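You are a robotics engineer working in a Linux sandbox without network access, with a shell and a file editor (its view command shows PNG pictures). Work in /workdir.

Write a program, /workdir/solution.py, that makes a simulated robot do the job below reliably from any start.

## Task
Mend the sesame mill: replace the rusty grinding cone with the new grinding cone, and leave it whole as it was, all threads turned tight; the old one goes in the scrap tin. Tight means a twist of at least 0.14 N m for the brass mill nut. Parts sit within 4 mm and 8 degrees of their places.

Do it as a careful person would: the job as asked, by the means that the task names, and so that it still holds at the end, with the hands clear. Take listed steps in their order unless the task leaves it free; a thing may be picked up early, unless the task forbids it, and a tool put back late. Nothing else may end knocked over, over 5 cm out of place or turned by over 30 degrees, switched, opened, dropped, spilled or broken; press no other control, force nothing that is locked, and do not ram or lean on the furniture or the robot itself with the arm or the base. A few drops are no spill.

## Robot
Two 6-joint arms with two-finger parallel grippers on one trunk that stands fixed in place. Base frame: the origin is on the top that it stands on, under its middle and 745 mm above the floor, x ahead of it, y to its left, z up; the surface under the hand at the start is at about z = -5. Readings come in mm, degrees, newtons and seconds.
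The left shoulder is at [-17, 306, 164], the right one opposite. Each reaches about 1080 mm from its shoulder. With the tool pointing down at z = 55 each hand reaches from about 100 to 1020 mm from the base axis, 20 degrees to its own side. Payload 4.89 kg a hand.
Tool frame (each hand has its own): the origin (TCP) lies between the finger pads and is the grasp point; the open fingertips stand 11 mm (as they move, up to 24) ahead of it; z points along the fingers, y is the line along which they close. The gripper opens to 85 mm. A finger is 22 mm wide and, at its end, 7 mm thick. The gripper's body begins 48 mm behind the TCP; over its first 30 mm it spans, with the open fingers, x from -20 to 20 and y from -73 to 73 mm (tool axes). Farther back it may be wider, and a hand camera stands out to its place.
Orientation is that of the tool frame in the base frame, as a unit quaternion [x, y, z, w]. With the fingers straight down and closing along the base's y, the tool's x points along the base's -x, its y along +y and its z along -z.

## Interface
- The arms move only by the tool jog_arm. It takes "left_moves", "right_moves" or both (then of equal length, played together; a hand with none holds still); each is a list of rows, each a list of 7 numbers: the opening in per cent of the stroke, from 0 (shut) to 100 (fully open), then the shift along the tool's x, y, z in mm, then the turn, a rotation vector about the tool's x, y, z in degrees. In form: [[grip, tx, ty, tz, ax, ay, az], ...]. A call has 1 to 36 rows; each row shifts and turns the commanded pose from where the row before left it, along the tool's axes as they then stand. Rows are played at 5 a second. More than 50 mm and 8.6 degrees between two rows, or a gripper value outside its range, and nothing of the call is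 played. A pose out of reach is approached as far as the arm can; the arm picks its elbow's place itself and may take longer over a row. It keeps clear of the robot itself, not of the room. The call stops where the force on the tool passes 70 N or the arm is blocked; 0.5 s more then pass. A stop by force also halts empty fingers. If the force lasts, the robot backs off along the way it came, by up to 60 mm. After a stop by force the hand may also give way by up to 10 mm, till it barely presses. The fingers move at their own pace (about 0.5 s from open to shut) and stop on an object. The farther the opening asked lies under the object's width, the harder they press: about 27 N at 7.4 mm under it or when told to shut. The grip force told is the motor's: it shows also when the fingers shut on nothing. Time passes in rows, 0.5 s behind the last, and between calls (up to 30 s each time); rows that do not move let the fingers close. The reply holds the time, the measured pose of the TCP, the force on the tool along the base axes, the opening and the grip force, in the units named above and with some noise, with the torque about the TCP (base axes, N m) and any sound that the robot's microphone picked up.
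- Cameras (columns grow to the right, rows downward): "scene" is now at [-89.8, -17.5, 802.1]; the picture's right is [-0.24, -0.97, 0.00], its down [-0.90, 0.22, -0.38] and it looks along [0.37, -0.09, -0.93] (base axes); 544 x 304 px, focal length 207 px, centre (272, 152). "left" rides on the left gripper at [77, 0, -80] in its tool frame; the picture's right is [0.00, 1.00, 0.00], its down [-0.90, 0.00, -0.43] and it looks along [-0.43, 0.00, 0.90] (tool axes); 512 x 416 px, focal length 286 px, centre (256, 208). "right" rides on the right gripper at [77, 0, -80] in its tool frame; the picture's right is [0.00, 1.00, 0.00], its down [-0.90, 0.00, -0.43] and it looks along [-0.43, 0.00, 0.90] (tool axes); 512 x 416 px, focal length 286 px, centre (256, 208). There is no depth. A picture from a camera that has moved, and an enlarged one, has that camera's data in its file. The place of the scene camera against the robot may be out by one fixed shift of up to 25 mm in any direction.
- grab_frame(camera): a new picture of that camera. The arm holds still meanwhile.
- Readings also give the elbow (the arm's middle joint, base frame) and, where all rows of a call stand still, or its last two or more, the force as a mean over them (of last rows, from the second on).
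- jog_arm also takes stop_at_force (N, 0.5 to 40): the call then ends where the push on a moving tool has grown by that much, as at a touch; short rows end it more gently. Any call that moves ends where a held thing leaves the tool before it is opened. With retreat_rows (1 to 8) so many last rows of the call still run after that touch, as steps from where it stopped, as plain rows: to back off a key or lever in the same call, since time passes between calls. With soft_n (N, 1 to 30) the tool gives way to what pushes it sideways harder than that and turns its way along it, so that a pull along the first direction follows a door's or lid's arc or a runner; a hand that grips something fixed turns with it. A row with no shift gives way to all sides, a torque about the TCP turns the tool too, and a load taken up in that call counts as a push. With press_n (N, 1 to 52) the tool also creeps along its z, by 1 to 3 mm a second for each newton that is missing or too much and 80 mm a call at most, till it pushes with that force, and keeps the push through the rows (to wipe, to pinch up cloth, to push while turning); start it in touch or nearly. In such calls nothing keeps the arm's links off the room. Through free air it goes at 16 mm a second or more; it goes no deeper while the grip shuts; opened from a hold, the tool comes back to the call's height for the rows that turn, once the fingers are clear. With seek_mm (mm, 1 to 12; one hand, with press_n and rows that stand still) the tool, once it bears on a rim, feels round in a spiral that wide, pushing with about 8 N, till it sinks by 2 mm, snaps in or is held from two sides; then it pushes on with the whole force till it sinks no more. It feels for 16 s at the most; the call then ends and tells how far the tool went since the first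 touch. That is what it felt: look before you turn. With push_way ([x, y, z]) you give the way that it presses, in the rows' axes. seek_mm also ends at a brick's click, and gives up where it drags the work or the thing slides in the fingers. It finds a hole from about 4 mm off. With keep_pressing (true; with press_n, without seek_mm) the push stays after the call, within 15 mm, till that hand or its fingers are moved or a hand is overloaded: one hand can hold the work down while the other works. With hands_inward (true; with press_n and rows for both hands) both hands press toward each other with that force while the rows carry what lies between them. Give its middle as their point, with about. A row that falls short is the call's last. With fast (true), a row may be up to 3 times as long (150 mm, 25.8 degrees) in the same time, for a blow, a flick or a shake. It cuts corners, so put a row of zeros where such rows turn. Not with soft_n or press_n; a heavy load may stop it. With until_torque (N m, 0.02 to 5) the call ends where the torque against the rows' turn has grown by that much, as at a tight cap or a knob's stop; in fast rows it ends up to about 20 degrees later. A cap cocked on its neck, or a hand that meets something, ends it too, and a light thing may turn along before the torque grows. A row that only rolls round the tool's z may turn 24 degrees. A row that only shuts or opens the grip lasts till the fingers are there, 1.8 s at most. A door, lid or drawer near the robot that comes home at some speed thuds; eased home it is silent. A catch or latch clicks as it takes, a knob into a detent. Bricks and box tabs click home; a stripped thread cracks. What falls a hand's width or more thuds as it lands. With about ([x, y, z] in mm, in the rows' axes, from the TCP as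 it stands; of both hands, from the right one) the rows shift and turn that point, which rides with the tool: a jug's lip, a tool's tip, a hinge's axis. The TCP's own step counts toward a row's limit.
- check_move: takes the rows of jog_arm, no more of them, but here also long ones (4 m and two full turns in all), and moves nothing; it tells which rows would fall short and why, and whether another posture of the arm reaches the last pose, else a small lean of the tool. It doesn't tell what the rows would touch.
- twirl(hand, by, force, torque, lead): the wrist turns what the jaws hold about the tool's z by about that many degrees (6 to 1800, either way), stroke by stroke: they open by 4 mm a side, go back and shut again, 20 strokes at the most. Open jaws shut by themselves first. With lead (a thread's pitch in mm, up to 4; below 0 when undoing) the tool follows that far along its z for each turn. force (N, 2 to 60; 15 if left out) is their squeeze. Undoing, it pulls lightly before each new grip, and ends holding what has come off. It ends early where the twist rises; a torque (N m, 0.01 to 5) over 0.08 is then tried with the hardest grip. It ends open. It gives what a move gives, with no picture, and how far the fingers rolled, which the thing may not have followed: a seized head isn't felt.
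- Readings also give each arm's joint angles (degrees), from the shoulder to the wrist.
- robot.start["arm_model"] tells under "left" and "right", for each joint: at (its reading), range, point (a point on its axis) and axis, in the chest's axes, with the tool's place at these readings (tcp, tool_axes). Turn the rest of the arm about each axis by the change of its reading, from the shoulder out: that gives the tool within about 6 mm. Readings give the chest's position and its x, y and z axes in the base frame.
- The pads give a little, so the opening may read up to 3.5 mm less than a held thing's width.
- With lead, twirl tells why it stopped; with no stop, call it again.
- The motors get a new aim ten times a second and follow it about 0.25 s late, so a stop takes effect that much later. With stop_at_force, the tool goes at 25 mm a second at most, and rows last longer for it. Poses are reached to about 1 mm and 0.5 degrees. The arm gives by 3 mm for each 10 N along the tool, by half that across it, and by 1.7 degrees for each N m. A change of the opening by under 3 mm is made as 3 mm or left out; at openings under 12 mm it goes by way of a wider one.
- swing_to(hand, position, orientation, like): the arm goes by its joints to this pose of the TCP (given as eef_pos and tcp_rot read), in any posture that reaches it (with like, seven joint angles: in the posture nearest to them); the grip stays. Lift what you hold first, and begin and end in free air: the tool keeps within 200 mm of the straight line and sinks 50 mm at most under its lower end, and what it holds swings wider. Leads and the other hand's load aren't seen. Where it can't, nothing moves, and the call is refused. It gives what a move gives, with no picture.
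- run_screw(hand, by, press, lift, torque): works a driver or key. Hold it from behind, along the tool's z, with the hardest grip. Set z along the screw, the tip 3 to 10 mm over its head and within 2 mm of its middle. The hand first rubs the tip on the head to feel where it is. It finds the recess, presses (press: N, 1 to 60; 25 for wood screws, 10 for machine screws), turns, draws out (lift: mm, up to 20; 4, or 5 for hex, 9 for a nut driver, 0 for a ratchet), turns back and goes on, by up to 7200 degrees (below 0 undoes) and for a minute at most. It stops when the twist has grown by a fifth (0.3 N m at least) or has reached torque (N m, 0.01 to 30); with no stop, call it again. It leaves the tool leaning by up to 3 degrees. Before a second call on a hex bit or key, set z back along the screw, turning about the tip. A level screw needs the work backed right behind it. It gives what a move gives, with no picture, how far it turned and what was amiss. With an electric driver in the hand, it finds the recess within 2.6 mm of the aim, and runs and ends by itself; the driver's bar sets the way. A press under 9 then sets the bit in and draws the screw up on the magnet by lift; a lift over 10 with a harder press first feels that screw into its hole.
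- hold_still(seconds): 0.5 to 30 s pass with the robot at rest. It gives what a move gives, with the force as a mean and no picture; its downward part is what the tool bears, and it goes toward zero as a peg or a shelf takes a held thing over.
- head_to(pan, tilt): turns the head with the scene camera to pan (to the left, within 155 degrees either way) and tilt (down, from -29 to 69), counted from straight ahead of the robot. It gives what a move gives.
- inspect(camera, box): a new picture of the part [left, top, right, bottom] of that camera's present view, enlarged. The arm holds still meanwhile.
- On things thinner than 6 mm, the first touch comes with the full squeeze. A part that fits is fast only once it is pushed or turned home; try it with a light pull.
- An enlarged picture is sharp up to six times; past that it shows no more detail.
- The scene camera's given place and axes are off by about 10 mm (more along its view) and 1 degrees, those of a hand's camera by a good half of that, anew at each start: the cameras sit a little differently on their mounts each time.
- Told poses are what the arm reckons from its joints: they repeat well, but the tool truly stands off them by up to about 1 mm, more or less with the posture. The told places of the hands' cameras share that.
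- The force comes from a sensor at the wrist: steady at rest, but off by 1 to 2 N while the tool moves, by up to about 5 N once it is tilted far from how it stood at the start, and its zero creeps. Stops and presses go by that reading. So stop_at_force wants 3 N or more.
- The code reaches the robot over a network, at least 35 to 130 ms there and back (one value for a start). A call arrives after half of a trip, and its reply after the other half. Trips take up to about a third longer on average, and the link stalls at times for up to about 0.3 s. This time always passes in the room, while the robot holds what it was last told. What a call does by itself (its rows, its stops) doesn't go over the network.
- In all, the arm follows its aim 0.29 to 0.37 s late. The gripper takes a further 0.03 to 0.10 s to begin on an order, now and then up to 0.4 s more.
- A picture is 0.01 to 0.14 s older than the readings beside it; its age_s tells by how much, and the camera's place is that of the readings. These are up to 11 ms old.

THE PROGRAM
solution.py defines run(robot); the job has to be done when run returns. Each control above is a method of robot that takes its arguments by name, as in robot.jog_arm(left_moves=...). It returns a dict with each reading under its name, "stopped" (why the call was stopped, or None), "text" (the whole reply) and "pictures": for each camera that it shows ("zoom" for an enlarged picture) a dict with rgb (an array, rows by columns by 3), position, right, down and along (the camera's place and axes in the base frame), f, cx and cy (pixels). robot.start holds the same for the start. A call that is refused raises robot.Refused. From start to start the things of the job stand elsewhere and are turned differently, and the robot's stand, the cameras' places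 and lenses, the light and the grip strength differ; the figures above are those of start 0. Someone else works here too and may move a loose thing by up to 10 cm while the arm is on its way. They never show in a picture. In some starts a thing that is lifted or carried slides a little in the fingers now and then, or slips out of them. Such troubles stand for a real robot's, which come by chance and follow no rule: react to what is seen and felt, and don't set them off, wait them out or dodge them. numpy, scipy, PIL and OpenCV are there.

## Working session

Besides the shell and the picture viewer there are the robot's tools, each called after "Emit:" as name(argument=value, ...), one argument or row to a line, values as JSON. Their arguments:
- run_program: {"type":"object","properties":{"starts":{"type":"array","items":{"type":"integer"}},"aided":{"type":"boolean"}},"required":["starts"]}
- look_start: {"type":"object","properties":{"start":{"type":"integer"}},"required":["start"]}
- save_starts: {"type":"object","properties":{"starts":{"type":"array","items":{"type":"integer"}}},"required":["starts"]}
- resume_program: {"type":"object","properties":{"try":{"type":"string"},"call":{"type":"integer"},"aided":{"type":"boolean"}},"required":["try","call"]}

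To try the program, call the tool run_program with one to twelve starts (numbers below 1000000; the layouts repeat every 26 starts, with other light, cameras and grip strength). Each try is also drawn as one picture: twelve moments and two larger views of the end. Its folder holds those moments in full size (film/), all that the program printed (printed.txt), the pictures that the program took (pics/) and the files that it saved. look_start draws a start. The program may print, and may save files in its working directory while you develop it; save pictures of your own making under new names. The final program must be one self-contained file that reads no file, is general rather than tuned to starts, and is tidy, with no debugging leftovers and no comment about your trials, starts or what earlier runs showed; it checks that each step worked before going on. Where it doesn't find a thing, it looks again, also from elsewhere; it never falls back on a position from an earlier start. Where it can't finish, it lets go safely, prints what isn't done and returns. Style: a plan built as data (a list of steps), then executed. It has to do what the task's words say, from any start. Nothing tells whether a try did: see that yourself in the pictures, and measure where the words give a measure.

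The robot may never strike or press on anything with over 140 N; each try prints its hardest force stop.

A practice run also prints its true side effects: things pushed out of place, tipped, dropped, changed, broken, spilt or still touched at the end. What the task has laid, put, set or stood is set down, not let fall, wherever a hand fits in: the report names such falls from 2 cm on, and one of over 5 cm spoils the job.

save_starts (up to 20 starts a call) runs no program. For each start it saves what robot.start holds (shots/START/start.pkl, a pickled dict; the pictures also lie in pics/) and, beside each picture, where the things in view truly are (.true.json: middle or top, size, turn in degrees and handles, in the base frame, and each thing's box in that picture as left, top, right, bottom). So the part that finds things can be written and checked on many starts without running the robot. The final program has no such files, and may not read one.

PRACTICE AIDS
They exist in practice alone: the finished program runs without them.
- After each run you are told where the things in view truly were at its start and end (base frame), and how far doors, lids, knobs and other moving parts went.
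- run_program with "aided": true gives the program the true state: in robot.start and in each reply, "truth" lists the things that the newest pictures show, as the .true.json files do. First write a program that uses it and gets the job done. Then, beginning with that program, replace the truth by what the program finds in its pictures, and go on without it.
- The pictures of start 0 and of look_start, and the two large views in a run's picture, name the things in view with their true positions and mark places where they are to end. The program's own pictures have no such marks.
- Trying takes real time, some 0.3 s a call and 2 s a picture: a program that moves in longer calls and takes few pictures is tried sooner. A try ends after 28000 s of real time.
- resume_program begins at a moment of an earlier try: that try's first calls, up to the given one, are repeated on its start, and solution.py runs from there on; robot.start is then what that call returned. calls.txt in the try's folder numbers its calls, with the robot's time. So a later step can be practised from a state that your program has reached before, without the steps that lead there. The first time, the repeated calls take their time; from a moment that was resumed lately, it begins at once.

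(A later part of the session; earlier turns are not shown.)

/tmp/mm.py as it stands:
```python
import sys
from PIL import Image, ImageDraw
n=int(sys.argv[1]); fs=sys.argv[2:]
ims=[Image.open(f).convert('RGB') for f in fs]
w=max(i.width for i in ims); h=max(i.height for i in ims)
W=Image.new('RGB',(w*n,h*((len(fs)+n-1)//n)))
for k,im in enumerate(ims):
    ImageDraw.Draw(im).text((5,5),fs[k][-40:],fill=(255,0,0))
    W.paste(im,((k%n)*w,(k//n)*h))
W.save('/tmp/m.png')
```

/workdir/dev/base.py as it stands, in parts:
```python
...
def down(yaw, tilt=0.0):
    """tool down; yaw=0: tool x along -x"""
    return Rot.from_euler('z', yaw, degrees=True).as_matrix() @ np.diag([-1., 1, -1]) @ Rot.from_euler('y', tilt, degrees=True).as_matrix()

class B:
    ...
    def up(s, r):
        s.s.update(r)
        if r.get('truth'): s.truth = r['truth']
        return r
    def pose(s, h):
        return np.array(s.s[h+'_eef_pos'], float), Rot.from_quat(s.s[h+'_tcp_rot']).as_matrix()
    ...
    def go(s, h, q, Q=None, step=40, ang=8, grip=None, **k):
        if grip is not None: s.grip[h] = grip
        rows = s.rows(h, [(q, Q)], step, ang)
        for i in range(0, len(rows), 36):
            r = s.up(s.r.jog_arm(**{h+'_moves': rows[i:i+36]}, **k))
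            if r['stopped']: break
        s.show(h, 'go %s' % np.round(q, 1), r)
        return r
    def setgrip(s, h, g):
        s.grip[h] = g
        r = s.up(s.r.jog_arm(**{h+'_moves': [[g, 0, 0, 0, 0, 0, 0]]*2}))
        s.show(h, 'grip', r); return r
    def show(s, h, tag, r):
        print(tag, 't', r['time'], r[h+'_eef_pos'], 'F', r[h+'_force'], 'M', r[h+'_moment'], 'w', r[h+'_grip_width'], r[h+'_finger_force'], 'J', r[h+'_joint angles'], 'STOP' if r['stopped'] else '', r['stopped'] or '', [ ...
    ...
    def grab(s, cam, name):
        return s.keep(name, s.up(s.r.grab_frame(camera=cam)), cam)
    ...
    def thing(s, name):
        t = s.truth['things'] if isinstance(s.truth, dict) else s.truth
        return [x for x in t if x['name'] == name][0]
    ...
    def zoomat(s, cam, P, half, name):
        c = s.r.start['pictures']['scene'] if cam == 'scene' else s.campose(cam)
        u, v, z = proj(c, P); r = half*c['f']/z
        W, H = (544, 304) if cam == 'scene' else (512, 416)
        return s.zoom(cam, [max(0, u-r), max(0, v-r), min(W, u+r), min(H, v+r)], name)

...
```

View /tmp/m.png

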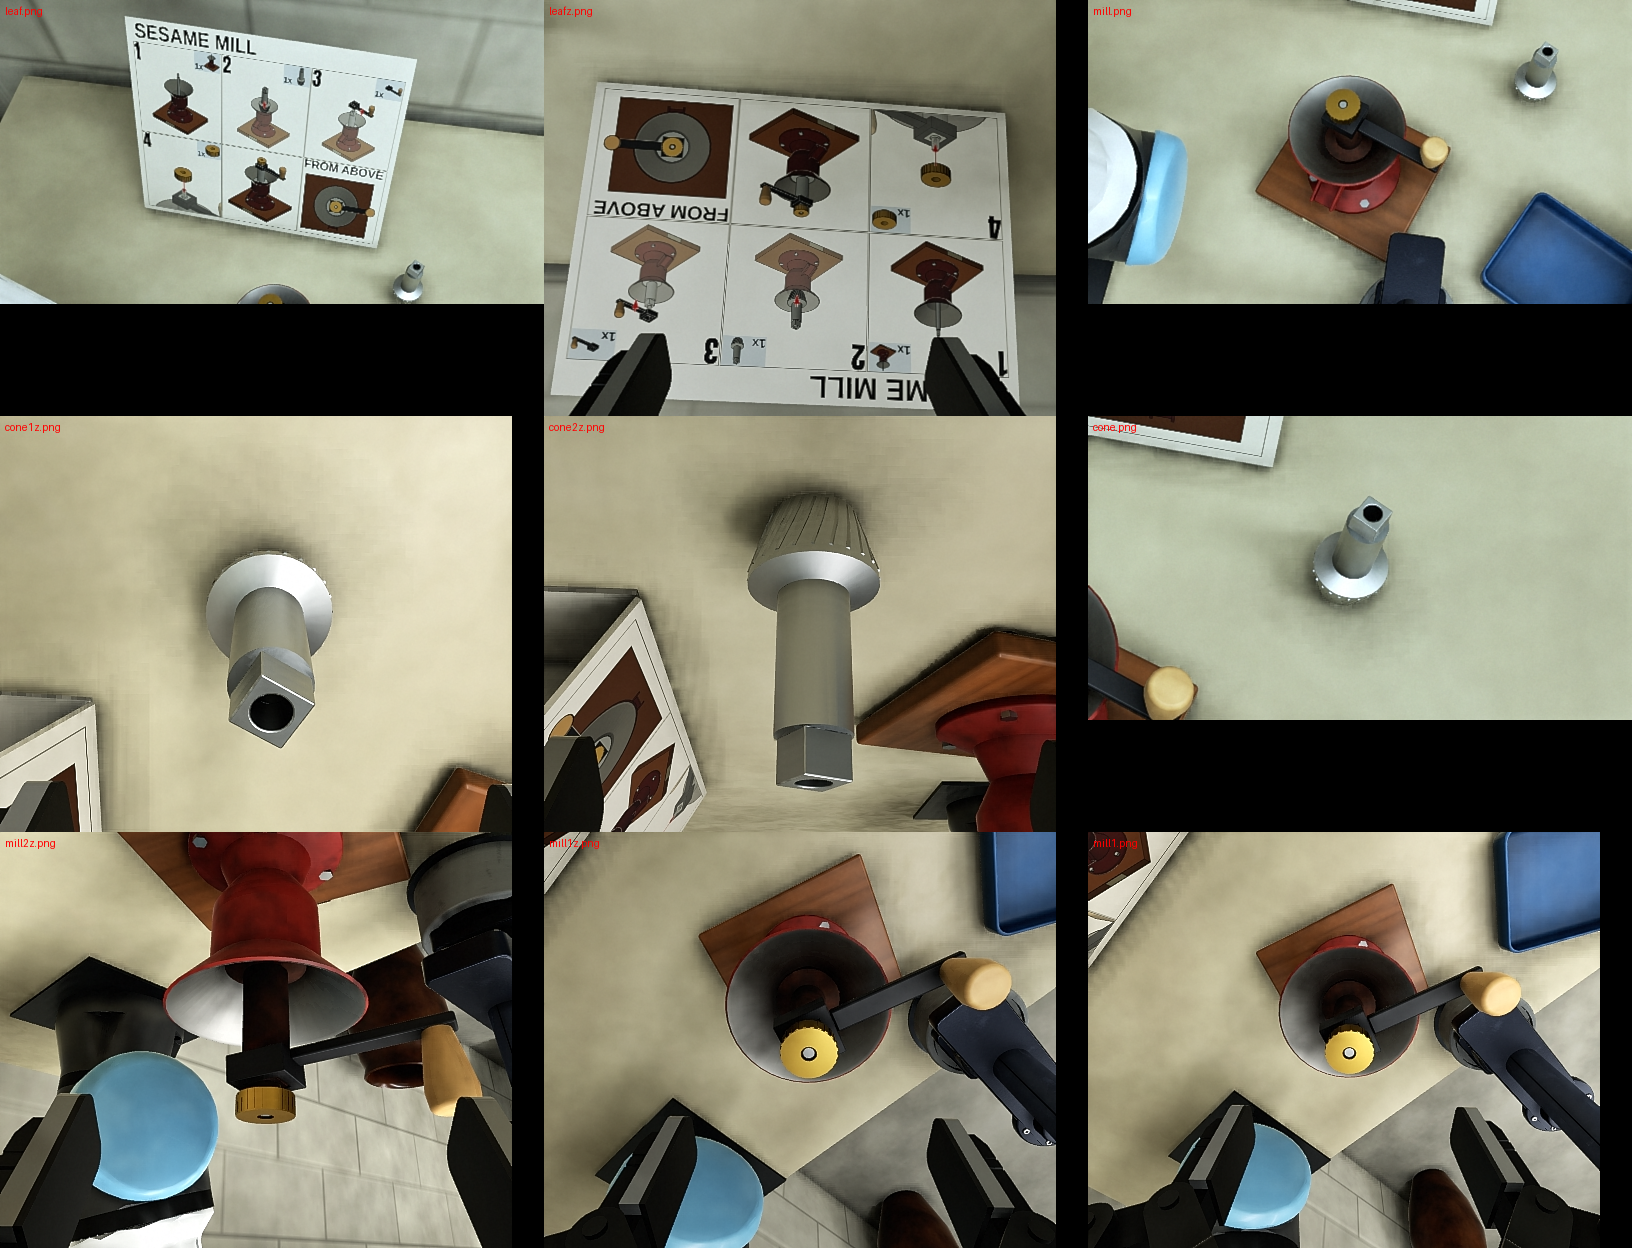

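```bash
cd /workdir && cat > dev/e2.py <<'E'
def views(b, h, P, tag, half, yaws, dz=60):
    for i, y in enumerate(yaws):
        b.go(h, np.array(P)+[0, 0, dz], down(y))
        b.grab(h, f'{tag}{i}'); b.zoomat(h, P, half, f'{tag}{i}z')
def run(robot):
    b = B(robot); h = 'right'
    T = {n: b.thing(n) for n in ('sesame mill', 'new grinding cone', 'brass mill nut', 'scrap tin')}
    n = np.array(T['brass mill nut']['centre']); z0 = T['sesame mill']['foot_top_z'][0]; yaw = T['sesame mill']['yaw']+180
    ax = lambda z: np.array([n[0], n[1], z0+z])
    b.go(h, ax(330), down(yaw))
    views(b, h, ax(200), 'nutA', 25, [yaw-90, yaw, yaw+90, yaw+150], 70)
    views(b, h, ax(200), 'nutB', 25, [yaw+90, yaw], 150)
    b.setgrip(h, 55)
    b.go(h, ax(192+15), down(yaw), step=20)
    b.grab(h, 'pre'); b.zoomat(h, ax(200), 35, 'prez')
    for k in range(3):
        r = b.up(robot.twirl(hand=h, by=-1080, force=30, lead=-1.25))
        b.show(h, 'twirl', r); print(r[h+'_tcp_rot'])
        b.grab(h, f'tw{k}'); print(b.thing('brass mill nut'))
        if r[h+'_grip_width'] < 32: break
    b.grip[h] = 0
    p, R = b.pose(h)
    b.go(h, p+[0, 0, 40], step=10)
    b.grab(h, 'held'); b.zoomat(h, p+[0, 0, 15], 45, 'heldz')
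    print(b.truth)
E
cat dev/base.py dev/e2.py > solution.py
```

```text
(no output)
```

Emit:
run_program(
  starts=[2],
  aided=true,
)

```text
start 2: the program ran to its end; ended at 242 s after 32 calls; force stops 0; side effects: mill nut is still touched; picture: runs/006_start2/film.png
truly, at the start (base frame, mm): sesame mill middle [159.0, 80.0, 96.0], turned -110.0 degrees; new grinding cone middle [292.0, -113.0, 47.0], turned 59.0 degrees; mill crank middle [144.0, 39.0, 184.0], turned -110.0 degrees; brass mill nut middle [159.0, 80.0, 189.0], turned -110.0 degrees; rusty grinding cone middle [159.0, 80.0, 130.0], turned -110.0 degrees; scrap tin top [73.0, -162.0, 1.0], turned -119.0 degrees; sesame mill leaflet middle [480.0, 145.0, 129.0], turned -94.0 degrees; shed crock middle [554.0, -545.0, 73.0], turned -91.0 degrees
truly, at the end (base frame, mm): sesame mill middle [159.0, 80.0, 96.0], turned -110.0 degrees; new grinding cone middle [292.0, -113.0, 47.0], turned 59.0 degrees; mill crank middle [145.0, 39.0, 184.0], turned -108.0 degrees; brass mill nut middle [159.0, 80.0, 242.0], turned -171.0 degrees; rusty grinding cone middle [159.0, 80.0, 130.0], turned -108.0 degrees; scrap tin top [73.0, -162.0, 1.0], turned -119.0 degrees; scrap tin middle [73.0, -162.0, 12.0], turned -119.0 degrees; sesame mill leaflet middle [480.0, 145.0, 129.0], turned -94.0 degrees
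]"] []
twirl t 102.3 [160.0, 80.5, 207.1] F [-0.3, 0.0, 0.6] M [-0.01, -0.05, -0.01] w 44.9 0.1 J [63.5, 3.5, 0.0, 107.2, 110.7, 89.9, -147.3]   ['fingers rolled: -861.0', 'strokes: 7'] []
[0.964, 0.266, -0.001, 0.0]
{'name': 'brass mill nut', 'centre': [159.0, 80.0, 192.0], 'size': [30.0, 30.0, 16.0], 'yaw': 8.0, 'tilt': 0, 'foot_top_z': [184.0, 200.0]}
twirl t 177.5 [159.4, 80.3, 210.8] F [-0.5, -0.5, 0.3] M [0.07, -0.07, -0.01] w 41.6 0.0 J [63.7, 3.2, 0.0, 107.1, 110.5, 90.4, -146.8]   ['fingers rolled: -900.0', 'strokes: 6'] []
[0.965, 0.263, 0.004, 0.001]
{'name': 'brass mill nut', 'centre': [159.0, 80.0, 195.0], 'size': [30.0, 30.0, 16.0], 'yaw': -172.0, 'tilt': 0, 'foot_top_z': [187.0, 203.0]}
twirl t 239.7 [159.2, 80.1, 217.8] F [-0.3, 0.6, -0.4] M [-0.09, -0.03, -0.01] w 27.7 36.3 J [63.6, 2.9, 0.0, 106.3, 109.3, 90.1, -146.7] STOP it has come off its thread and is still held ['fingers rolled: -720.0', 'strokes: 5', 'stopped: it has come off its thread and is still held'] []
[0.965, 0.261, 0.002, 0.001]
{'name': 'brass mill nut', 'centre': [159.0, 80.0, 201.0], 'size': [30.0, 30.0, 16.0], 'yaw': -171.0, 'tilt': 1, 'foot_top_z': [193.0, 210.0]}
go [159.2  80.1 257.8] t 241.4 [158.8, 79.8, 258.1] F [-0.1, -0.3, -0.2] M [0.03, 0.0, -0.03] w 27.7 36.8 J [63.6, 1.3, 0.0, 101.9, 103.2, 90.1, -146.7]   ["right joints allow a turn about the tool's z of: [320.0, -20.0]"] []
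[{'name': 'sesame mill', 'centre': [159.0, 80.0, 96.0], 'size': [170.0, 150.0, 199.0], 'yaw': -110.0, 'tilt': 0, 'foot_top_z': [-3.0, 195.0]}, {'name': 'new grinding cone', 'centre': [292.0, -113.0, 47.0], 'size': [49.0, 49.0, 100.0], 'yaw': 59.0, 'tilt': 0, 'foot_top_z': [-3.0, 97.0]}, {'name': 'mill crank', 'centre': [145.0, 39.0, 184.0], 'size': [116.0, 32.0, 44.0], 'yaw': -108.0, 'tilt': 5, 'foot_top_z': [157.0, 211.0]}, {'name': 'brass mill nut', 'centre': [159.0, 80.0, 242.0], 'size': [30.0, 30.0, 16.0], 'yaw': -171.0, 'tilt': 1, 'foot_top_z': [233.0, 250.0]}, {'name': 'rusty grinding cone', 'centre': [159.0, 80.0, 130.0], 'size': [49.0, 49.0, 100.0], 'yaw': -108.0, 'tilt': 1, 'foot_top_z': [79.0, 180.0]}, {'name': 'scrap tin', 'top': [73.0, -162.0, 1.0], 'size': [144.0, 114.0], 'yaw': -119.0}, {'name': 'scrap tin', 'centre': [73.0, -162.0, 12.0], 'size': [150.0, 120.0, 30.0], 'yaw': -119.0, 'tilt': 0, 'foot_top_z': [-3.0, 27.0]}, {'name': 'sesame mill leaflet', 'centre': [480.0, 145.0, 129.0], 'size': [420.0, 193.0, 265.0], 'yaw': -94.0, 'tilt': 0, 'foot_top_z': [-3.0, 262.0]}]
```

```bash
cd /workdir/runs/006_start2; cut -c1-260 printed.txt | head -12; python3 /tmp/mm.py 3 nutA0z.png nutA1z.png nutA2z.png nutA3z.png nutB0z.png pre.png prez.png held.png heldz.png
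```

```text
go [159.  80. 327.] t 3.5 [158.5, 79.9, 326.2] F [-0.3, 0.6, 0.0] M [-0.08, -0.03, 0.0] w 85.1 0.1 J [63.6, 0.1, 0.0, 92.9, 92.9, 90.1, -6.6]   ["right joints allow a turn about the tool's z of: [180.0, -160.0]"] []
go [159.  80. 267.] t 6.6 [159.1, 80.0, 268.0] F [-0.5, 0.1, 0.5] M [-0.01, -0.07, 0.0] w 85.1 0.1 J [63.4, 1.1, 0.0, 100.5, 101.4, 89.8, 83.5]   ["right joints allow a turn about the tool's z of: [90.0, -250.0]"] []
go [159.  80. 267.] t 10.1 [159.0, 80.0, 267.2] F [-0.3, -0.1, 0.1] M [0.01, -0.05, 0.0] w 85.1 0.1 J [63.6, 1.0, 0.0, 100.8, 102.0, 90.1, -6.4]   ["right joints allow a turn about the tool's z of: [180.0, -170.0]"] []
go [159.  80. 267.] t 13.6 [159.1, 80.3, 266.2] F [-0.2, -0.1, 0.5] M [0.01, -0.02, -0.01] w 85.1 0.0 J [63.6, 1.1, 0.0, 100.7, 101.9, 90.1, -96.2]   ["right joints allow a turn about the tool's z of: [270.0, -70.0]"] []
go [159.  80. 267.] t 16.3 [159.2, 80.2, 267.2] F [-0.2, -0.1, 0.0] M [0.01, -0.02, -0.01] w 85.1 0.1 J [63.6, 1.1, 0.0, 100.7, 101.8, 90.1, -156.3]   ["right joints allow a turn about the tool's z of: [330.0, -10.0]"] []
go [159.  80. 347.] t 19.0 [159.2, 80.0, 348.0] F [0.1, 0.2, 0.0] M [-0.04, 0.02, -0.02] w 85.1 0.1 J [63.5, 0.0, 0.0, 89.8, 89.6, 90.0, -96.4]   ["right joints allow a turn about the tool's z of: [270.0, -70.0]"] []
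go [159.  80. 347.] t 22.4 [159.0, 79.8, 346.2] F [-0.5, 0.4, 0.2] M [-0.07, -0.07, 0.01] w 85.1 0.0 J [63.5, -0.1, 0.0, 90.3, 90.3, 89.9, -6.5]   ["right joints allow a turn about the tool's z of: [180.0, -160.0]"] []
grip t 24.1 [159.0, 79.8, 346.1] F [-0.9, 0.2, -0.1] M [-0.02, -0.12, 0.0] w 47.2 0.2 J [63.5, -0.1, 0.0, 90.3, 90.3, 89.9, -6.2]   ["right joints allow a turn about the tool's z of: [180.0, -160.0]"] []
go [159.  80. 204.] t 26.5 [158.8, 80.7, 203.9] F [-0.2, 0.2, 0.2] M [-0.03, -0.04, 0.0] w 47.2 0.0 J [63.5, 3.6, 0.0, 107.7, 111.4, 89.9, -6.6]   ["right joints allow a turn about the tool's z of: [180.0, -160.0]"] []
twirl t 102.3 [160.0, 80.5, 207.1] F [-0.3, 0.0, 0.6] M [-0.01, -0.05, -0.01] w 44.9 0.1 J [63.5, 3.5, 0.0, 107.2, 110.7, 89.9, -147.3]   ['fingers rolled: -861.0', 'strokes: 7'] []
[0.964, 0.266, -0.001, 0.0]
{'name': 'brass mill nut', 'centre': [159.0, 80.0, 192.0], 'size': [30.0, 30.0, 16.0], 'yaw': 8.0, 'tilt': 0, 'foot_top_z': [184.0, 200.0]}
```

View /tmp/m.png

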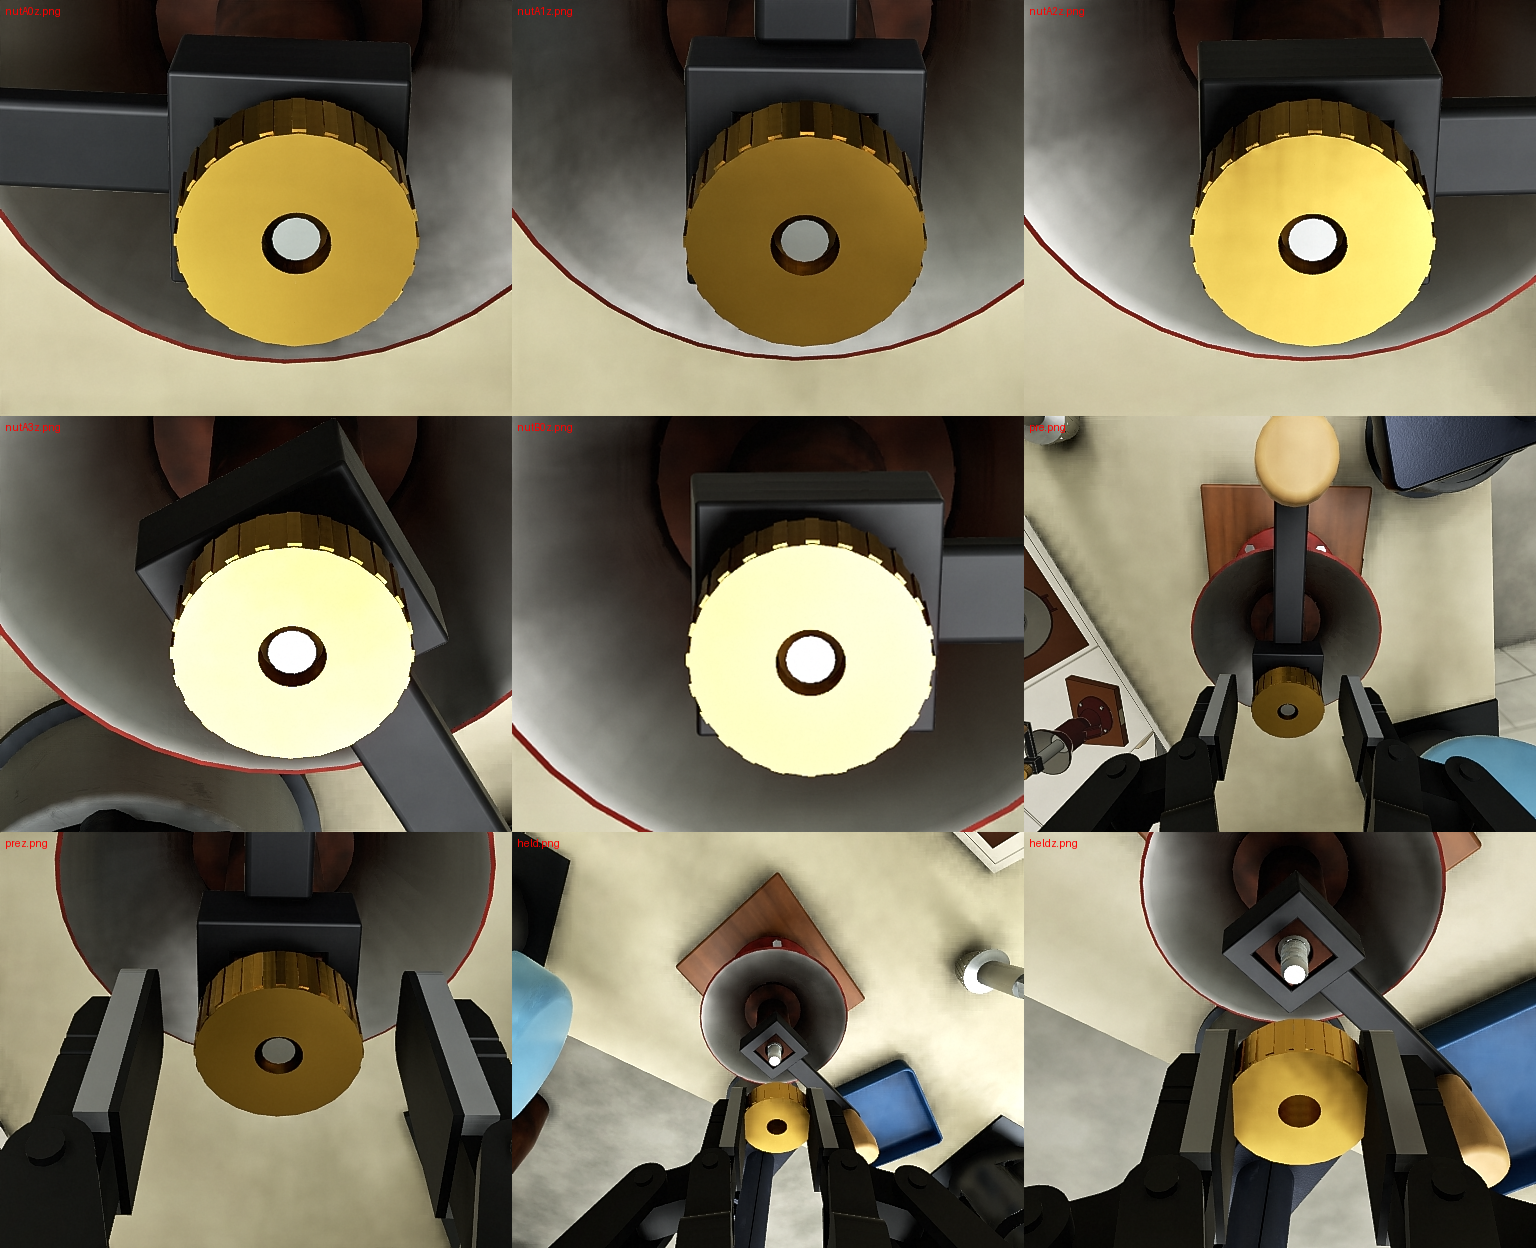

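```bash
cd /workdir && cat > dev/e3.py <<'E'
def views(b, h, P, tag, half, yaws, dz=60):
    for i, y in enumerate(yaws):
        b.go(h, np.array(P)+[0, 0, dz], down(y))
        b.grab(h, f'{tag}{i}'); b.zoomat(h, P, half, f'{tag}{i}z')
def tr(b, *names):
    for n in names:
        try: print('   ', b.thing(n))
        except Exception: print('   no', n)
def run(robot):
    b = B(robot); h = 'right'; b.grip[h] = 0
    n = np.array([159., 80]); z0 = -3.3; yaw = 70
    ax = lambda z: np.array([n[0], n[1], z0+z])
    N = np.array([400, -230, z0])
    b.go(h, N+[0, 0, 260], down(90))
    b.go(h, N+[0, 0, 45], down(90))
    b.go(h, N+[0, 0, 20], down(90), step=2, stop_at_force=4)
    b.setgrip(h, 55)
    b.go(h, N+[0, 0, 80], down(90))
    views(b, h, N+[0, 0, 16], 'nutT', 30, [90], 60); tr(b, 'brass mill nut')
    b.go(h, N+[0, 0, 270], down(90))
    views(b, h, ax(190), 'hub', 35, [yaw+90, yaw-90, yaw], 70)
    b.go(h, ax(175+17), down(yaw+2), step=15)
    b.setgrip(h, 0)
    b.grab(h, 'cr0'); tr(b, 'mill crank', 'rusty grinding cone')
    b.go(h, ax(175+17+45), step=4, stop_at_force=15)
    b.grab(h, 'cr1'); b.zoomat(h, b.pose(h)[0]-[0, 0, 15], 35, 'cr1z'); tr(b, 'mill crank', 'rusty grinding cone')
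    b.zoomat('scene', b.pose(h)[0]-[0, 0, 25], 90, 'cr1s')
    r = b.up(robot.hold_still(seconds=1)); b.show(h, 'hold', r)
    C = np.array([300, -220, z0])
    b.go(h, C+[0, 0, 260], down(90))
    b.go(h, C+[0, 0, 45], down(90))
    b.go(h, C+[0, 0, 15], down(90), step=2, stop_at_force=4)
    b.setgrip(h, 55)
    b.go(h, C+[0, 0, 90], down(90))
    views(b, h, C+[0, 0, 16], 'crT', 35, [90, 0], 90); tr(b, 'mill crank')
    b.go(h, C+[0, 0, 270], down(90))
    views(b, h, ax(190), 'sq', 25, [yaw+90, yaw-90, yaw], 60)
    b.setgrip(h, 45)
    b.go(h, ax(183+10), down(yaw+2), step=15)
    b.setgrip(h, 0)
    b.grab(h, 'co0'); tr(b, 'rusty grinding cone')
    b.go(h, ax(193+20), step=4, stop_at_force=25)
    b.go(h, ax(193+135), step=5, stop_at_force=25)
    b.grab(h, 'co1'); b.zoomat(h, b.pose(h)[0]-[0, 0, 35], 50, 'co1z'); tr(b, 'rusty grinding cone', 'sesame mill')
    r = b.up(robot.hold_still(seconds=1)); b.show(h, 'hold', r)
    S = np.array([85, -162, z0+4])
    b.go(h, [200, -150, 330], down(90))
    b.go(h, S+[0, 0, 325], down(120))
    b.go(h, S+[0, 0, 130], down(120))
    b.go(h, S+[0, 0, 100], step=2, stop_at_force=4)
    b.setgrip(h, 55)
    b.go(h, S+[0, 0, 280], down(120)); b.grab(h, 'tin'); tr(b, 'rusty grinding cone')
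    b.go(h, [200, -150, 280], down(90))
    views(b, h, ax(190), 'rod', 25, [yaw+90, yaw-90, yaw], 60)
    b.go(h, [n[0]+100, n[1]-100, 260], down(135))
    b.go(h, [n[0]+60, n[1]-60, 210], down(135, -35))
    b.grab(h, 'rodS'); b.zoomat(h, ax(165), 50, 'rodSz')
E
cat dev/base.py dev/e3.py > solution.py
```

```text
(no output)
```

Emit:
resume_program(
  try="runs/006_start2",
  call=32,
  aided=true,
)

```text
start 2: the program crashed; ended at 275 s after 24 calls; force stops 0; side effects: mill crank is still touched; picture: runs/007_start2/film.png
truly, at the start (base frame, mm): sesame mill middle [159.0, 80.0, 96.0], turned -110.0 degrees; new grinding cone middle [292.0, -113.0, 47.0], turned 59.0 degrees; mill crank middle [144.0, 39.0, 184.0], turned -110.0 degrees; brass mill nut middle [159.0, 80.0, 189.0], turned -110.0 degrees; rusty grinding cone middle [159.0, 80.0, 130.0], turned -110.0 degrees; scrap tin top [73.0, -162.0, 1.0], turned -119.0 degrees; sesame mill leaflet middle [480.0, 145.0, 129.0], turned -94.0 degrees; shed crock middle [554.0, -545.0, 73.0], turned -91.0 degrees
truly, at the end (base frame, mm): sesame mill middle [159.0, 80.0, 96.0], turned -110.0 degrees; new grinding cone middle [292.0, -113.0, 47.0], turned 59.0 degrees; mill crank middle [144.0, 39.0, 230.0], turned -108.0 degrees; brass mill nut middle [400.0, -230.0, 5.0], turned 67.0 degrees; rusty grinding cone middle [159.0, 80.0, 130.0], turned -108.0 degrees; scrap tin top [73.0, -162.0, 1.0], turned -119.0 degrees; scrap tin middle [73.0, -162.0, 12.0], turned -119.0 degrees; sesame mill leaflet middle [480.0, 145.0, 129.0], turned -94.0 degrees
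]
go [159.   80.  256.7] t 258.9 [159.5, 79.9, 255.7] F [0.1, 0.0, 0.5] M [0.02, -0.01, 0.0] w 46.9 0.1 J [63.5, 1.5, 0.0, 101.9, 103.3, 90.1, -96.3]   ["right joints allow a turn about the tool's z of: [270.0, -70.0]"] []
go [159.   80.  256.7] t 264.7 [159.6, 80.0, 255.6] F [-0.1, -0.3, 0.7] M [0.04, -0.02, -0.01] w 46.9 0.0 J [63.5, 1.5, 0.0, 102.0, 103.3, 90.0, 83.5]   ["right joints allow a turn about the tool's z of: [90.0, -250.0]"] []
go [159.   80.  256.7] t 268.2 [159.4, 79.6, 257.5] F [-0.2, 0.1, 0.6] M [-0.03, -0.03, -0.02] w 46.9 0.0 J [63.5, 1.3, 0.0, 101.9, 103.3, 89.9, -6.6]   ["right joints allow a turn about the tool's z of: [180.0, -160.0]"] []
go [159.   80.  188.7] t 270.3 [159.5, 80.0, 188.1] F [0.1, 0.0, 0.7] M [0.0, 0.01, 0.01] w 46.9 0.1 J [63.3, 4.3, 0.0, 109.5, 114.1, 89.6, -8.6]   ["right joints allow a turn about the tool's z of: [180.0, -160.0]"] []
grip t 271.6 [159.4, 80.0, 188.2] F [0.0, 0.4, 1.0] M [-0.01, -0.02, 0.01] w 32.0 37.0 J [63.4, 4.4, 0.0, 109.4, 113.9, 89.8, -8.5]   ["right joints allow a turn about the tool's z of: [180.0, -160.0]"] []
    {'name': 'mill crank', 'centre': [146.0, 39.0, 184.0], 'size': [116.0, 32.0, 44.0], 'yaw': -108.0, 'tilt': 5, 'foot_top_z': [158.0, 211.0]}
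    {'name': 'rusty grinding cone', 'centre': [159.0, 80.0, 130.0], 'size': [49.0, 49.0, 100.0], 'yaw': -108.0, 'tilt': 1, 'foot_top_z': [79.0, 180.0]}
go [159.   80.  233.7] t 274.9 [157.7, 80.1, 234.0] F [-0.2, 0.3, -0.8] M [-0.01, -0.06, -0.02] w 32.0 36.9 J [63.6, 2.1, 0.0, 104.7, 107.0, 89.8, -8.3]   ["right joints allow a turn about the tool's z of: [180.0, -160.0]"] []
    {'name': 'mill crank', 'centre': [144.0, 39.0, 230.0], 'size': [116.0, 32.0, 44.0], 'yaw': -108.0, 'tilt': 5, 'foot_top_z': [203.0, 257.0]}
    {'name': 'rusty grinding cone', 'centre': [159.0, 80.0, 130.0], 'size': [49.0, 49.0, 100.0], 'yaw': -108.0, 'tilt': 1, 'foot_top_z': [79.0, 180.0]}
Traceback (most recent call last):
  File "solution.py", line 94, in run
    b.zoomat('scene', b.pose(h)[0]-[0, 0, 25], 90, 'cr1s')
    ~~~~~~~~^^^^^^^^^^^^^^^^^^^^^^^^^^^^^^^^^^^^^^^^^^^^^^
  File "solution.py", line 60, in zoomat
    c = s.r.start['pictures']['scene'] if cam == 'scene' else s.campose(cam)
        ~~~~~~~~~~~~~~~~~~~~~^^^^^^^^^
KeyError: 'scene'
```

```bash
cd /workdir/runs/007* && sed 's/\["right joints.*//; s/ J \[[^]]*\]//' printed.txt | cut -c1-220 | grep -v "w 47\.. 0\.." ; python3 /tmp/mm.py 3 hub0z.png cr1.png cr1z.png crT1.png crT0z.png sq0z.png co1z.png rod0z.png rodSz.png
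```

```text
go [ 400.  -230.   256.7] t 245.6 [400.9, -229.1, 256.7] F [-0.6, 0.7, 0.1] M [-0.11, -0.08, -0.01] w 27.7 37.0   
go [ 400.  -230.    41.7] t 247.5 [399.7, -231.2, 42.3] F [-0.4, 0.4, -0.2] M [-0.05, -0.06, 0.0] w 27.7 37.2   
go [ 400.  -230.    16.7] t 250.6 [399.8, -229.9, 21.6] F [0.4, 0.1, 0.7] M [-0.02, 0.01, 0.01] w 27.7 36.7 STOP stopped in row 13 (right hand): the force on the tool changed by as much as was asked; the commanded pose n
grip t 251.9 [399.8, -229.9, 21.5] F [-0.1, 0.0, 0.5] M [-0.01, -0.02, 0.0] w 46.9 0.0   
go [ 400.  -230.    76.7] t 253.0 [400.1, -229.8, 77.5] F [-0.4, 0.0, 0.6] M [-0.01, -0.06, -0.02] w 46.9 0.1   
go [ 400.  -230.    72.7] t 253.9 [400.4, -229.6, 72.4] F [-0.3, 0.4, 1.5] M [-0.07, -0.05, 0.0] w 46.9 0.1   
    {'name': 'brass mill nut', 'centre': [400.0, -230.0, 5.0], 'size': [30.0, 30.0, 16.0], 'yaw': 67.0, 'tilt': 0, 'foot_top_z': [-3.0, 13.0]}
go [ 400.  -230.   266.7] t 256.2 [398.8, -230.0, 266.9] F [-0.2, 0.0, 0.2] M [0.0, -0.02, -0.02] w 46.9 0.0   
go [159.   80.  256.7] t 258.9 [159.5, 79.9, 255.7] F [0.1, 0.0, 0.5] M [0.02, -0.01, 0.0] w 46.9 0.1   
go [159.   80.  256.7] t 264.7 [159.6, 80.0, 255.6] F [-0.1, -0.3, 0.7] M [0.04, -0.02, -0.01] w 46.9 0.0   
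go [159.   80.  256.7] t 268.2 [159.4, 79.6, 257.5] F [-0.2, 0.1, 0.6] M [-0.03, -0.03, -0.02] w 46.9 0.0   
go [159.   80.  188.7] t 270.3 [159.5, 80.0, 188.1] F [0.1, 0.0, 0.7] M [0.0, 0.01, 0.01] w 46.9 0.1   
grip t 271.6 [159.4, 80.0, 188.2] F [0.0, 0.4, 1.0] M [-0.01, -0.02, 0.01] w 32.0 37.0   
    {'name': 'mill crank', 'centre': [146.0, 39.0, 184.0], 'size': [116.0, 32.0, 44.0], 'yaw': -108.0, 'tilt': 5, 'foot_top_z': [158.0, 211.0]}
    {'name': 'rusty grinding cone', 'centre': [159.0, 80.0, 130.0], 'size': [49.0, 49.0, 100.0], 'yaw': -108.0, 'tilt': 1, 'foot_top_z': [79.0, 180.0]}
go [159.   80.  233.7] t 274.9 [157.7, 80.1, 234.0] F [-0.2, 0.3, -0.8] M [-0.01, -0.06, -0.02] w 32.0 36.9   
    {'name': 'mill crank', 'centre': [144.0, 39.0, 230.0], 'size': [116.0, 32.0, 44.0], 'yaw': -108.0, 'tilt': 5, 'foot_top_z': [203.0, 257.0]}
    {'name': 'rusty grinding cone', 'centre': [159.0, 80.0, 130.0], 'size': [49.0, 49.0, 100.0], 'yaw': -108.0, 'tilt': 1, 'foot_top_z': [79.0, 180.0]}
Traceback (most recent call last):
  File "solution.py", line 94, in run
    b.zoomat('scene', b.pose(h)[0]-[0, 0, 25], 90, 'cr1s')
    ~~~~~~~~^^^^^^^^^^^^^^^^^^^^^^^^^^^^^^^^^^^^^^^^^^^^^^
  File "solution.py", line 60, in zoomat
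    c = s.r.start['pictures']['scene'] if cam == 'scene' else s.campose(cam)
        ~~~~~~~~~~~~~~~~~~~~~^^^^^^^^^
KeyError: 'scene'Traceback (most recent call last):
  File "/tmp/mm.py", line 4, in <module>
    ims=[Image.open(f).convert('RGB') for f in fs]
         ~~~~~~~~~~^^^
    fp = builtins.open(filename, "rb")
FileNotFoundError: [Errno 2] No such file or directory: 'crT1.png'
```

View /tmp/m.png

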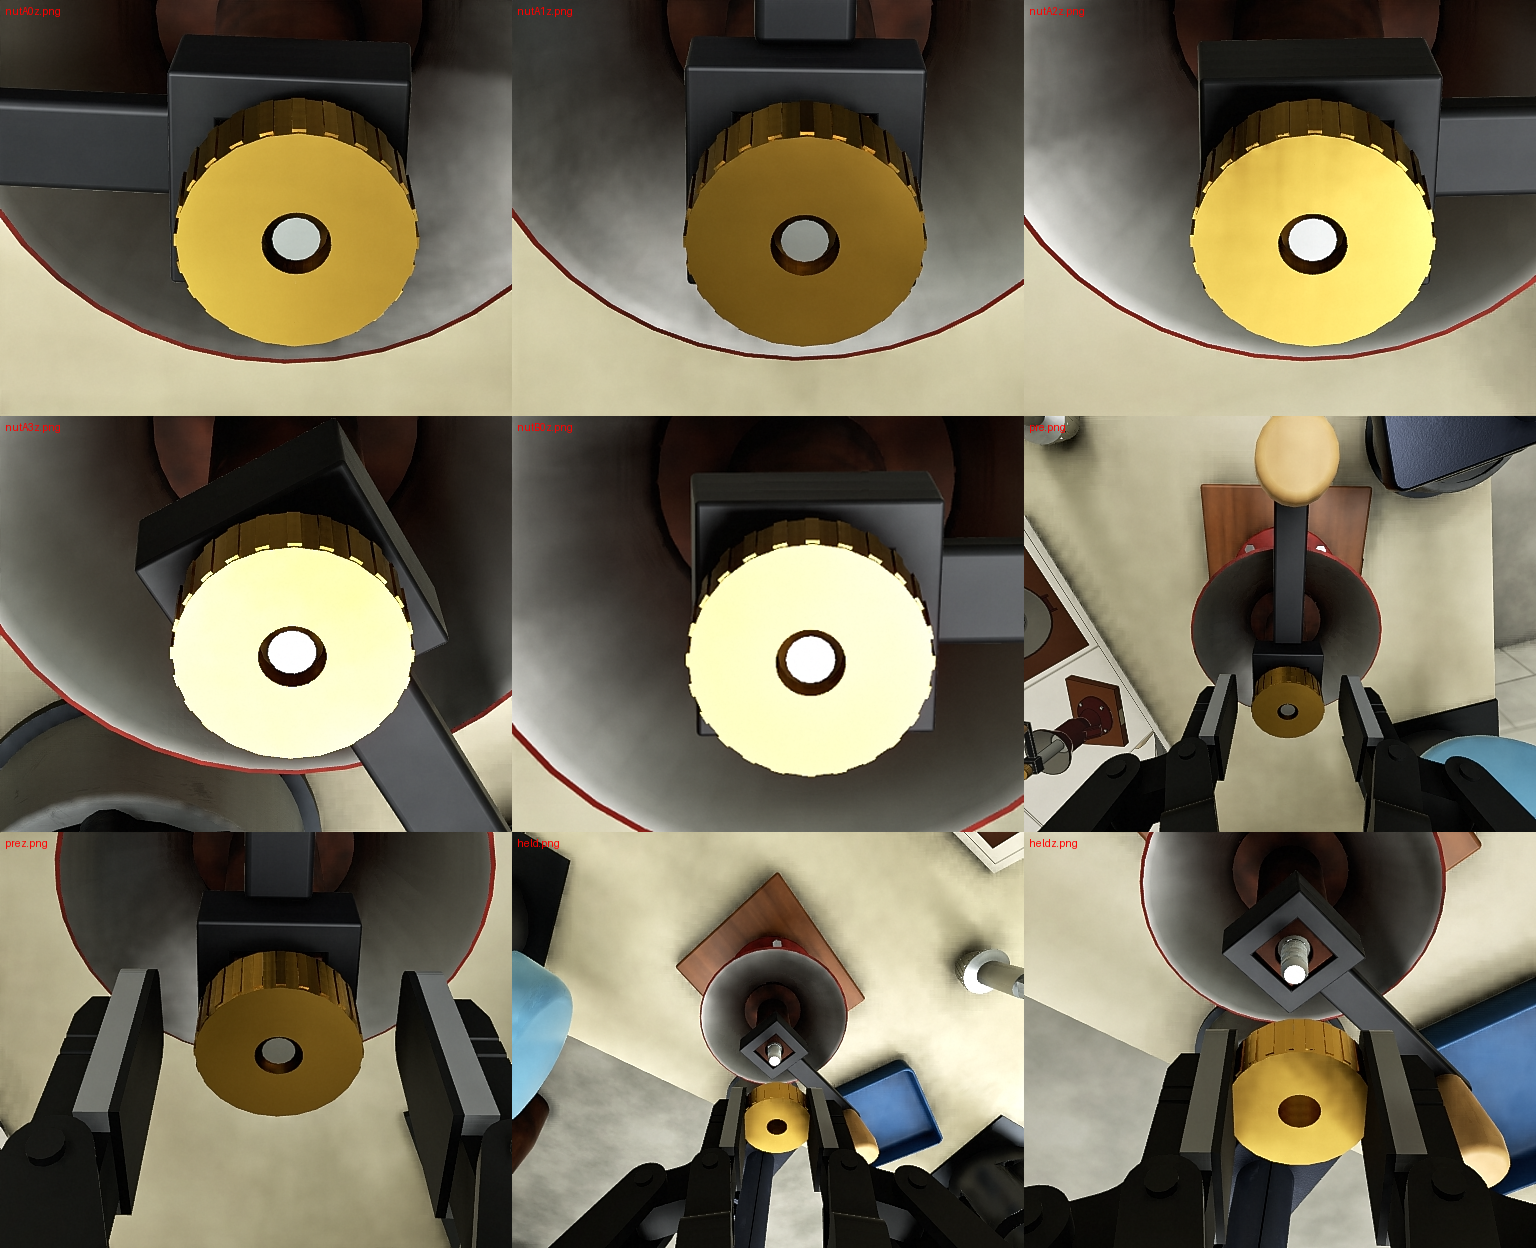

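```bash
cd /workdir && sed -i "/cr1s/d" dev/e3.py && cat >> dev/e3.py <<'E'
    print('.\n'*1500)
E
sed -i "s/print('.\\\\n'\*1500)/print(' '*3000)/" dev/e3.py; tail -2 dev/e3.py; cat dev/base.py dev/e3.py > solution.py; grep -o "stopped in row.*" runs/007*/printed.txt | cut -c1-600
```

```text
    b.grab(h, 'rodS'); b.zoomat(h, ax(165), 50, 'rodSz')
    print(' '*3000)
stopped in row 13 (right hand): the force on the tool changed by as much as was asked; the commanded pose now lies on the row's line, as far along as the tool got ["right joints allow a turn about the tool's z of: [250.0, -90.0]", "stopped in row 13 (right hand): the force on the tool changed by as much as was asked; the commanded pose now lies on the row's line, as far along as the tool got"] []
```

Emit:
resume_program(
  try="runs/006_start2",
  call=32,
  aided=true,
)

```text
start 2: the program ran to its end; ended at 349 s after 76 calls; force stops 0; side effects: none; picture: runs/008_start2/film.png
truly, at the start (base frame, mm): sesame mill middle [159.0, 80.0, 96.0], turned -110.0 degrees; new grinding cone middle [292.0, -113.0, 47.0], turned 59.0 degrees; mill crank middle [144.0, 39.0, 184.0], turned -110.0 degrees; brass mill nut middle [159.0, 80.0, 189.0], turned -110.0 degrees; rusty grinding cone middle [159.0, 80.0, 130.0], turned -110.0 degrees; scrap tin top [73.0, -162.0, 1.0], turned -119.0 degrees; sesame mill leaflet middle [480.0, 145.0, 129.0], turned -94.0 degrees; shed crock middle [554.0, -545.0, 73.0], turned -91.0 degrees
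truly, at the end (base frame, mm): sesame mill middle [159.0, 80.0, 96.0], turned -110.0 degrees; new grinding cone middle [292.0, -113.0, 47.0], turned 59.0 degrees; mill crank middle [299.0, -261.0, 19.0], turned -88.0 degrees; brass mill nut middle [400.0, -231.0, 5.0], turned 68.0 degrees; rusty grinding cone middle [84.0, -161.0, 51.0], turned -60.0 degrees; scrap tin top [73.0, -162.0, 1.0], turned -119.0 degrees; scrap tin middle [73.0, -162.0, 12.0], turned -119.0 degrees; sesame mill leaflet middle [480.0, 145.0, 129.0], turned -94.0 degrees
```

```bash
cd /workdir/runs/008* && sed 's/\["right joints.*//; s/ J \[[^]]*\]//' printed.txt | cut -c1-170 | tail -n +19 | grep -v "w 4[67]\.. 0\.." ; python3 /tmp/mm.py 3 hub0z.png cr1.png cr1z.png crT1.png crT0z.png sq0z.png co1z.png rod0z.png rodSz.png
```

```text
hold t 276.9 [158.8, 80.3, 233.6] F [-0.3, 0.4, -0.4] M [-0.01, -0.06, -0.03] w 32.0 36.8   [] []
go [ 300.  -220.   256.7] t 279.4 [299.4, -219.7, 256.7] F [-0.5, 0.1, -0.7] M [0.02, -0.07, 0.0] w 32.0 37.1   
go [ 300.  -220.    41.7] t 281.3 [299.9, -220.6, 42.1] F [-0.4, 0.2, -0.5] M [0.01, -0.06, 0.01] w 32.0 36.3   
go [ 300.  -220.    11.7] t 282.5 [299.8, -220.5, 41.8] F [-0.3, 0.0, -0.8] M [0.04, -0.05, -0.02] w 32.0 37.5 STOP stopped in row 3 (right hand): the force on the tool c
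    {'name': 'mill crank', 'centre': [299.0, -261.0, 19.0], 'size': [116.0, 32.0, 44.0], 'yaw': -88.0, 'tilt': 0, 'foot_top_z': [-3.0, 41.0]}
grip t 306.7 [159.2, 80.1, 246.3] F [-0.2, 0.4, 0.9] M [-0.06, -0.04, -0.01] w 38.3 0.1   
go [159.   80.  189.7] t 308.2 [159.3, 79.3, 189.9] F [-0.2, -0.1, 1.2] M [0.0, -0.02, 0.01] w 38.3 0.1   
grip t 309.5 [159.3, 79.3, 190.0] F [-0.8, 0.3, 0.9] M [-0.08, -0.09, 0.0] w 17.5 36.9   
    {'name': 'rusty grinding cone', 'centre': [159.0, 80.0, 130.0], 'size': [49.0, 49.0, 100.0], 'yaw': -108.0, 'tilt': 0, 'foot_top_z': [80.0, 180.0]}
go [159.   80.  209.7] t 311.4 [159.1, 79.6, 209.5] F [-0.1, 0.1, -1.5] M [-0.03, 0.0, -0.02] w 17.5 36.5   
go [159.   80.  324.7] t 316.9 [158.8, 80.2, 324.7] F [-0.3, 0.2, -2.0] M [-0.05, -0.03, -0.01] w 17.5 37.1   
    {'name': 'rusty grinding cone', 'centre': [159.0, 81.0, 264.0], 'size': [49.0, 49.0, 100.0], 'yaw': -108.0, 'tilt': 0, 'foot_top_z': [214.0, 314.0]}
    {'name': 'sesame mill', 'centre': [159.0, 80.0, 96.0], 'size': [170.0, 150.0, 199.0], 'yaw': -110.0, 'tilt': 0, 'foot_top_z': [-3.0, 195.0]}
hold t 318.9 [158.8, 80.2, 324.6] F [-0.4, 0.3, -1.8] M [-0.05, -0.05, -0.01] w 17.5 37.0   [] []
go [ 200 -150  330] t 320.8 [200.4, -149.2, 330.0] F [-0.5, 0.8, -1.8] M [-0.13, -0.08, -0.01] w 17.5 37.0   
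go [  85.  -162.   325.7] t 322.3 [85.8, -162.9, 325.5] F [-0.1, 0.3, -1.4] M [-0.04, 0.0, 0.0] w 17.5 37.0   
go [  85.  -162.   130.7] t 324.0 [84.4, -161.2, 130.9] F [-0.6, 0.4, -1.3] M [-0.07, -0.09, 0.0] w 17.5 36.7   
go [  85.  -162.   100.7] t 327.2 [85.2, -162.7, 111.4] F [-0.4, 0.7, -1.4] M [-0.11, -0.06, 0.0] w 17.5 37.3 STOP stopped in row 13 (right hand): the force on the tool c
    {'name': 'rusty grinding cone', 'centre': [84.0, -161.0, 51.0], 'size': [49.0, 49.0, 100.0], 'yaw': -60.0, 'tilt': 0, 'foot_top_z': [1.0, 101.0]}
                                                                                                                                                                          
```

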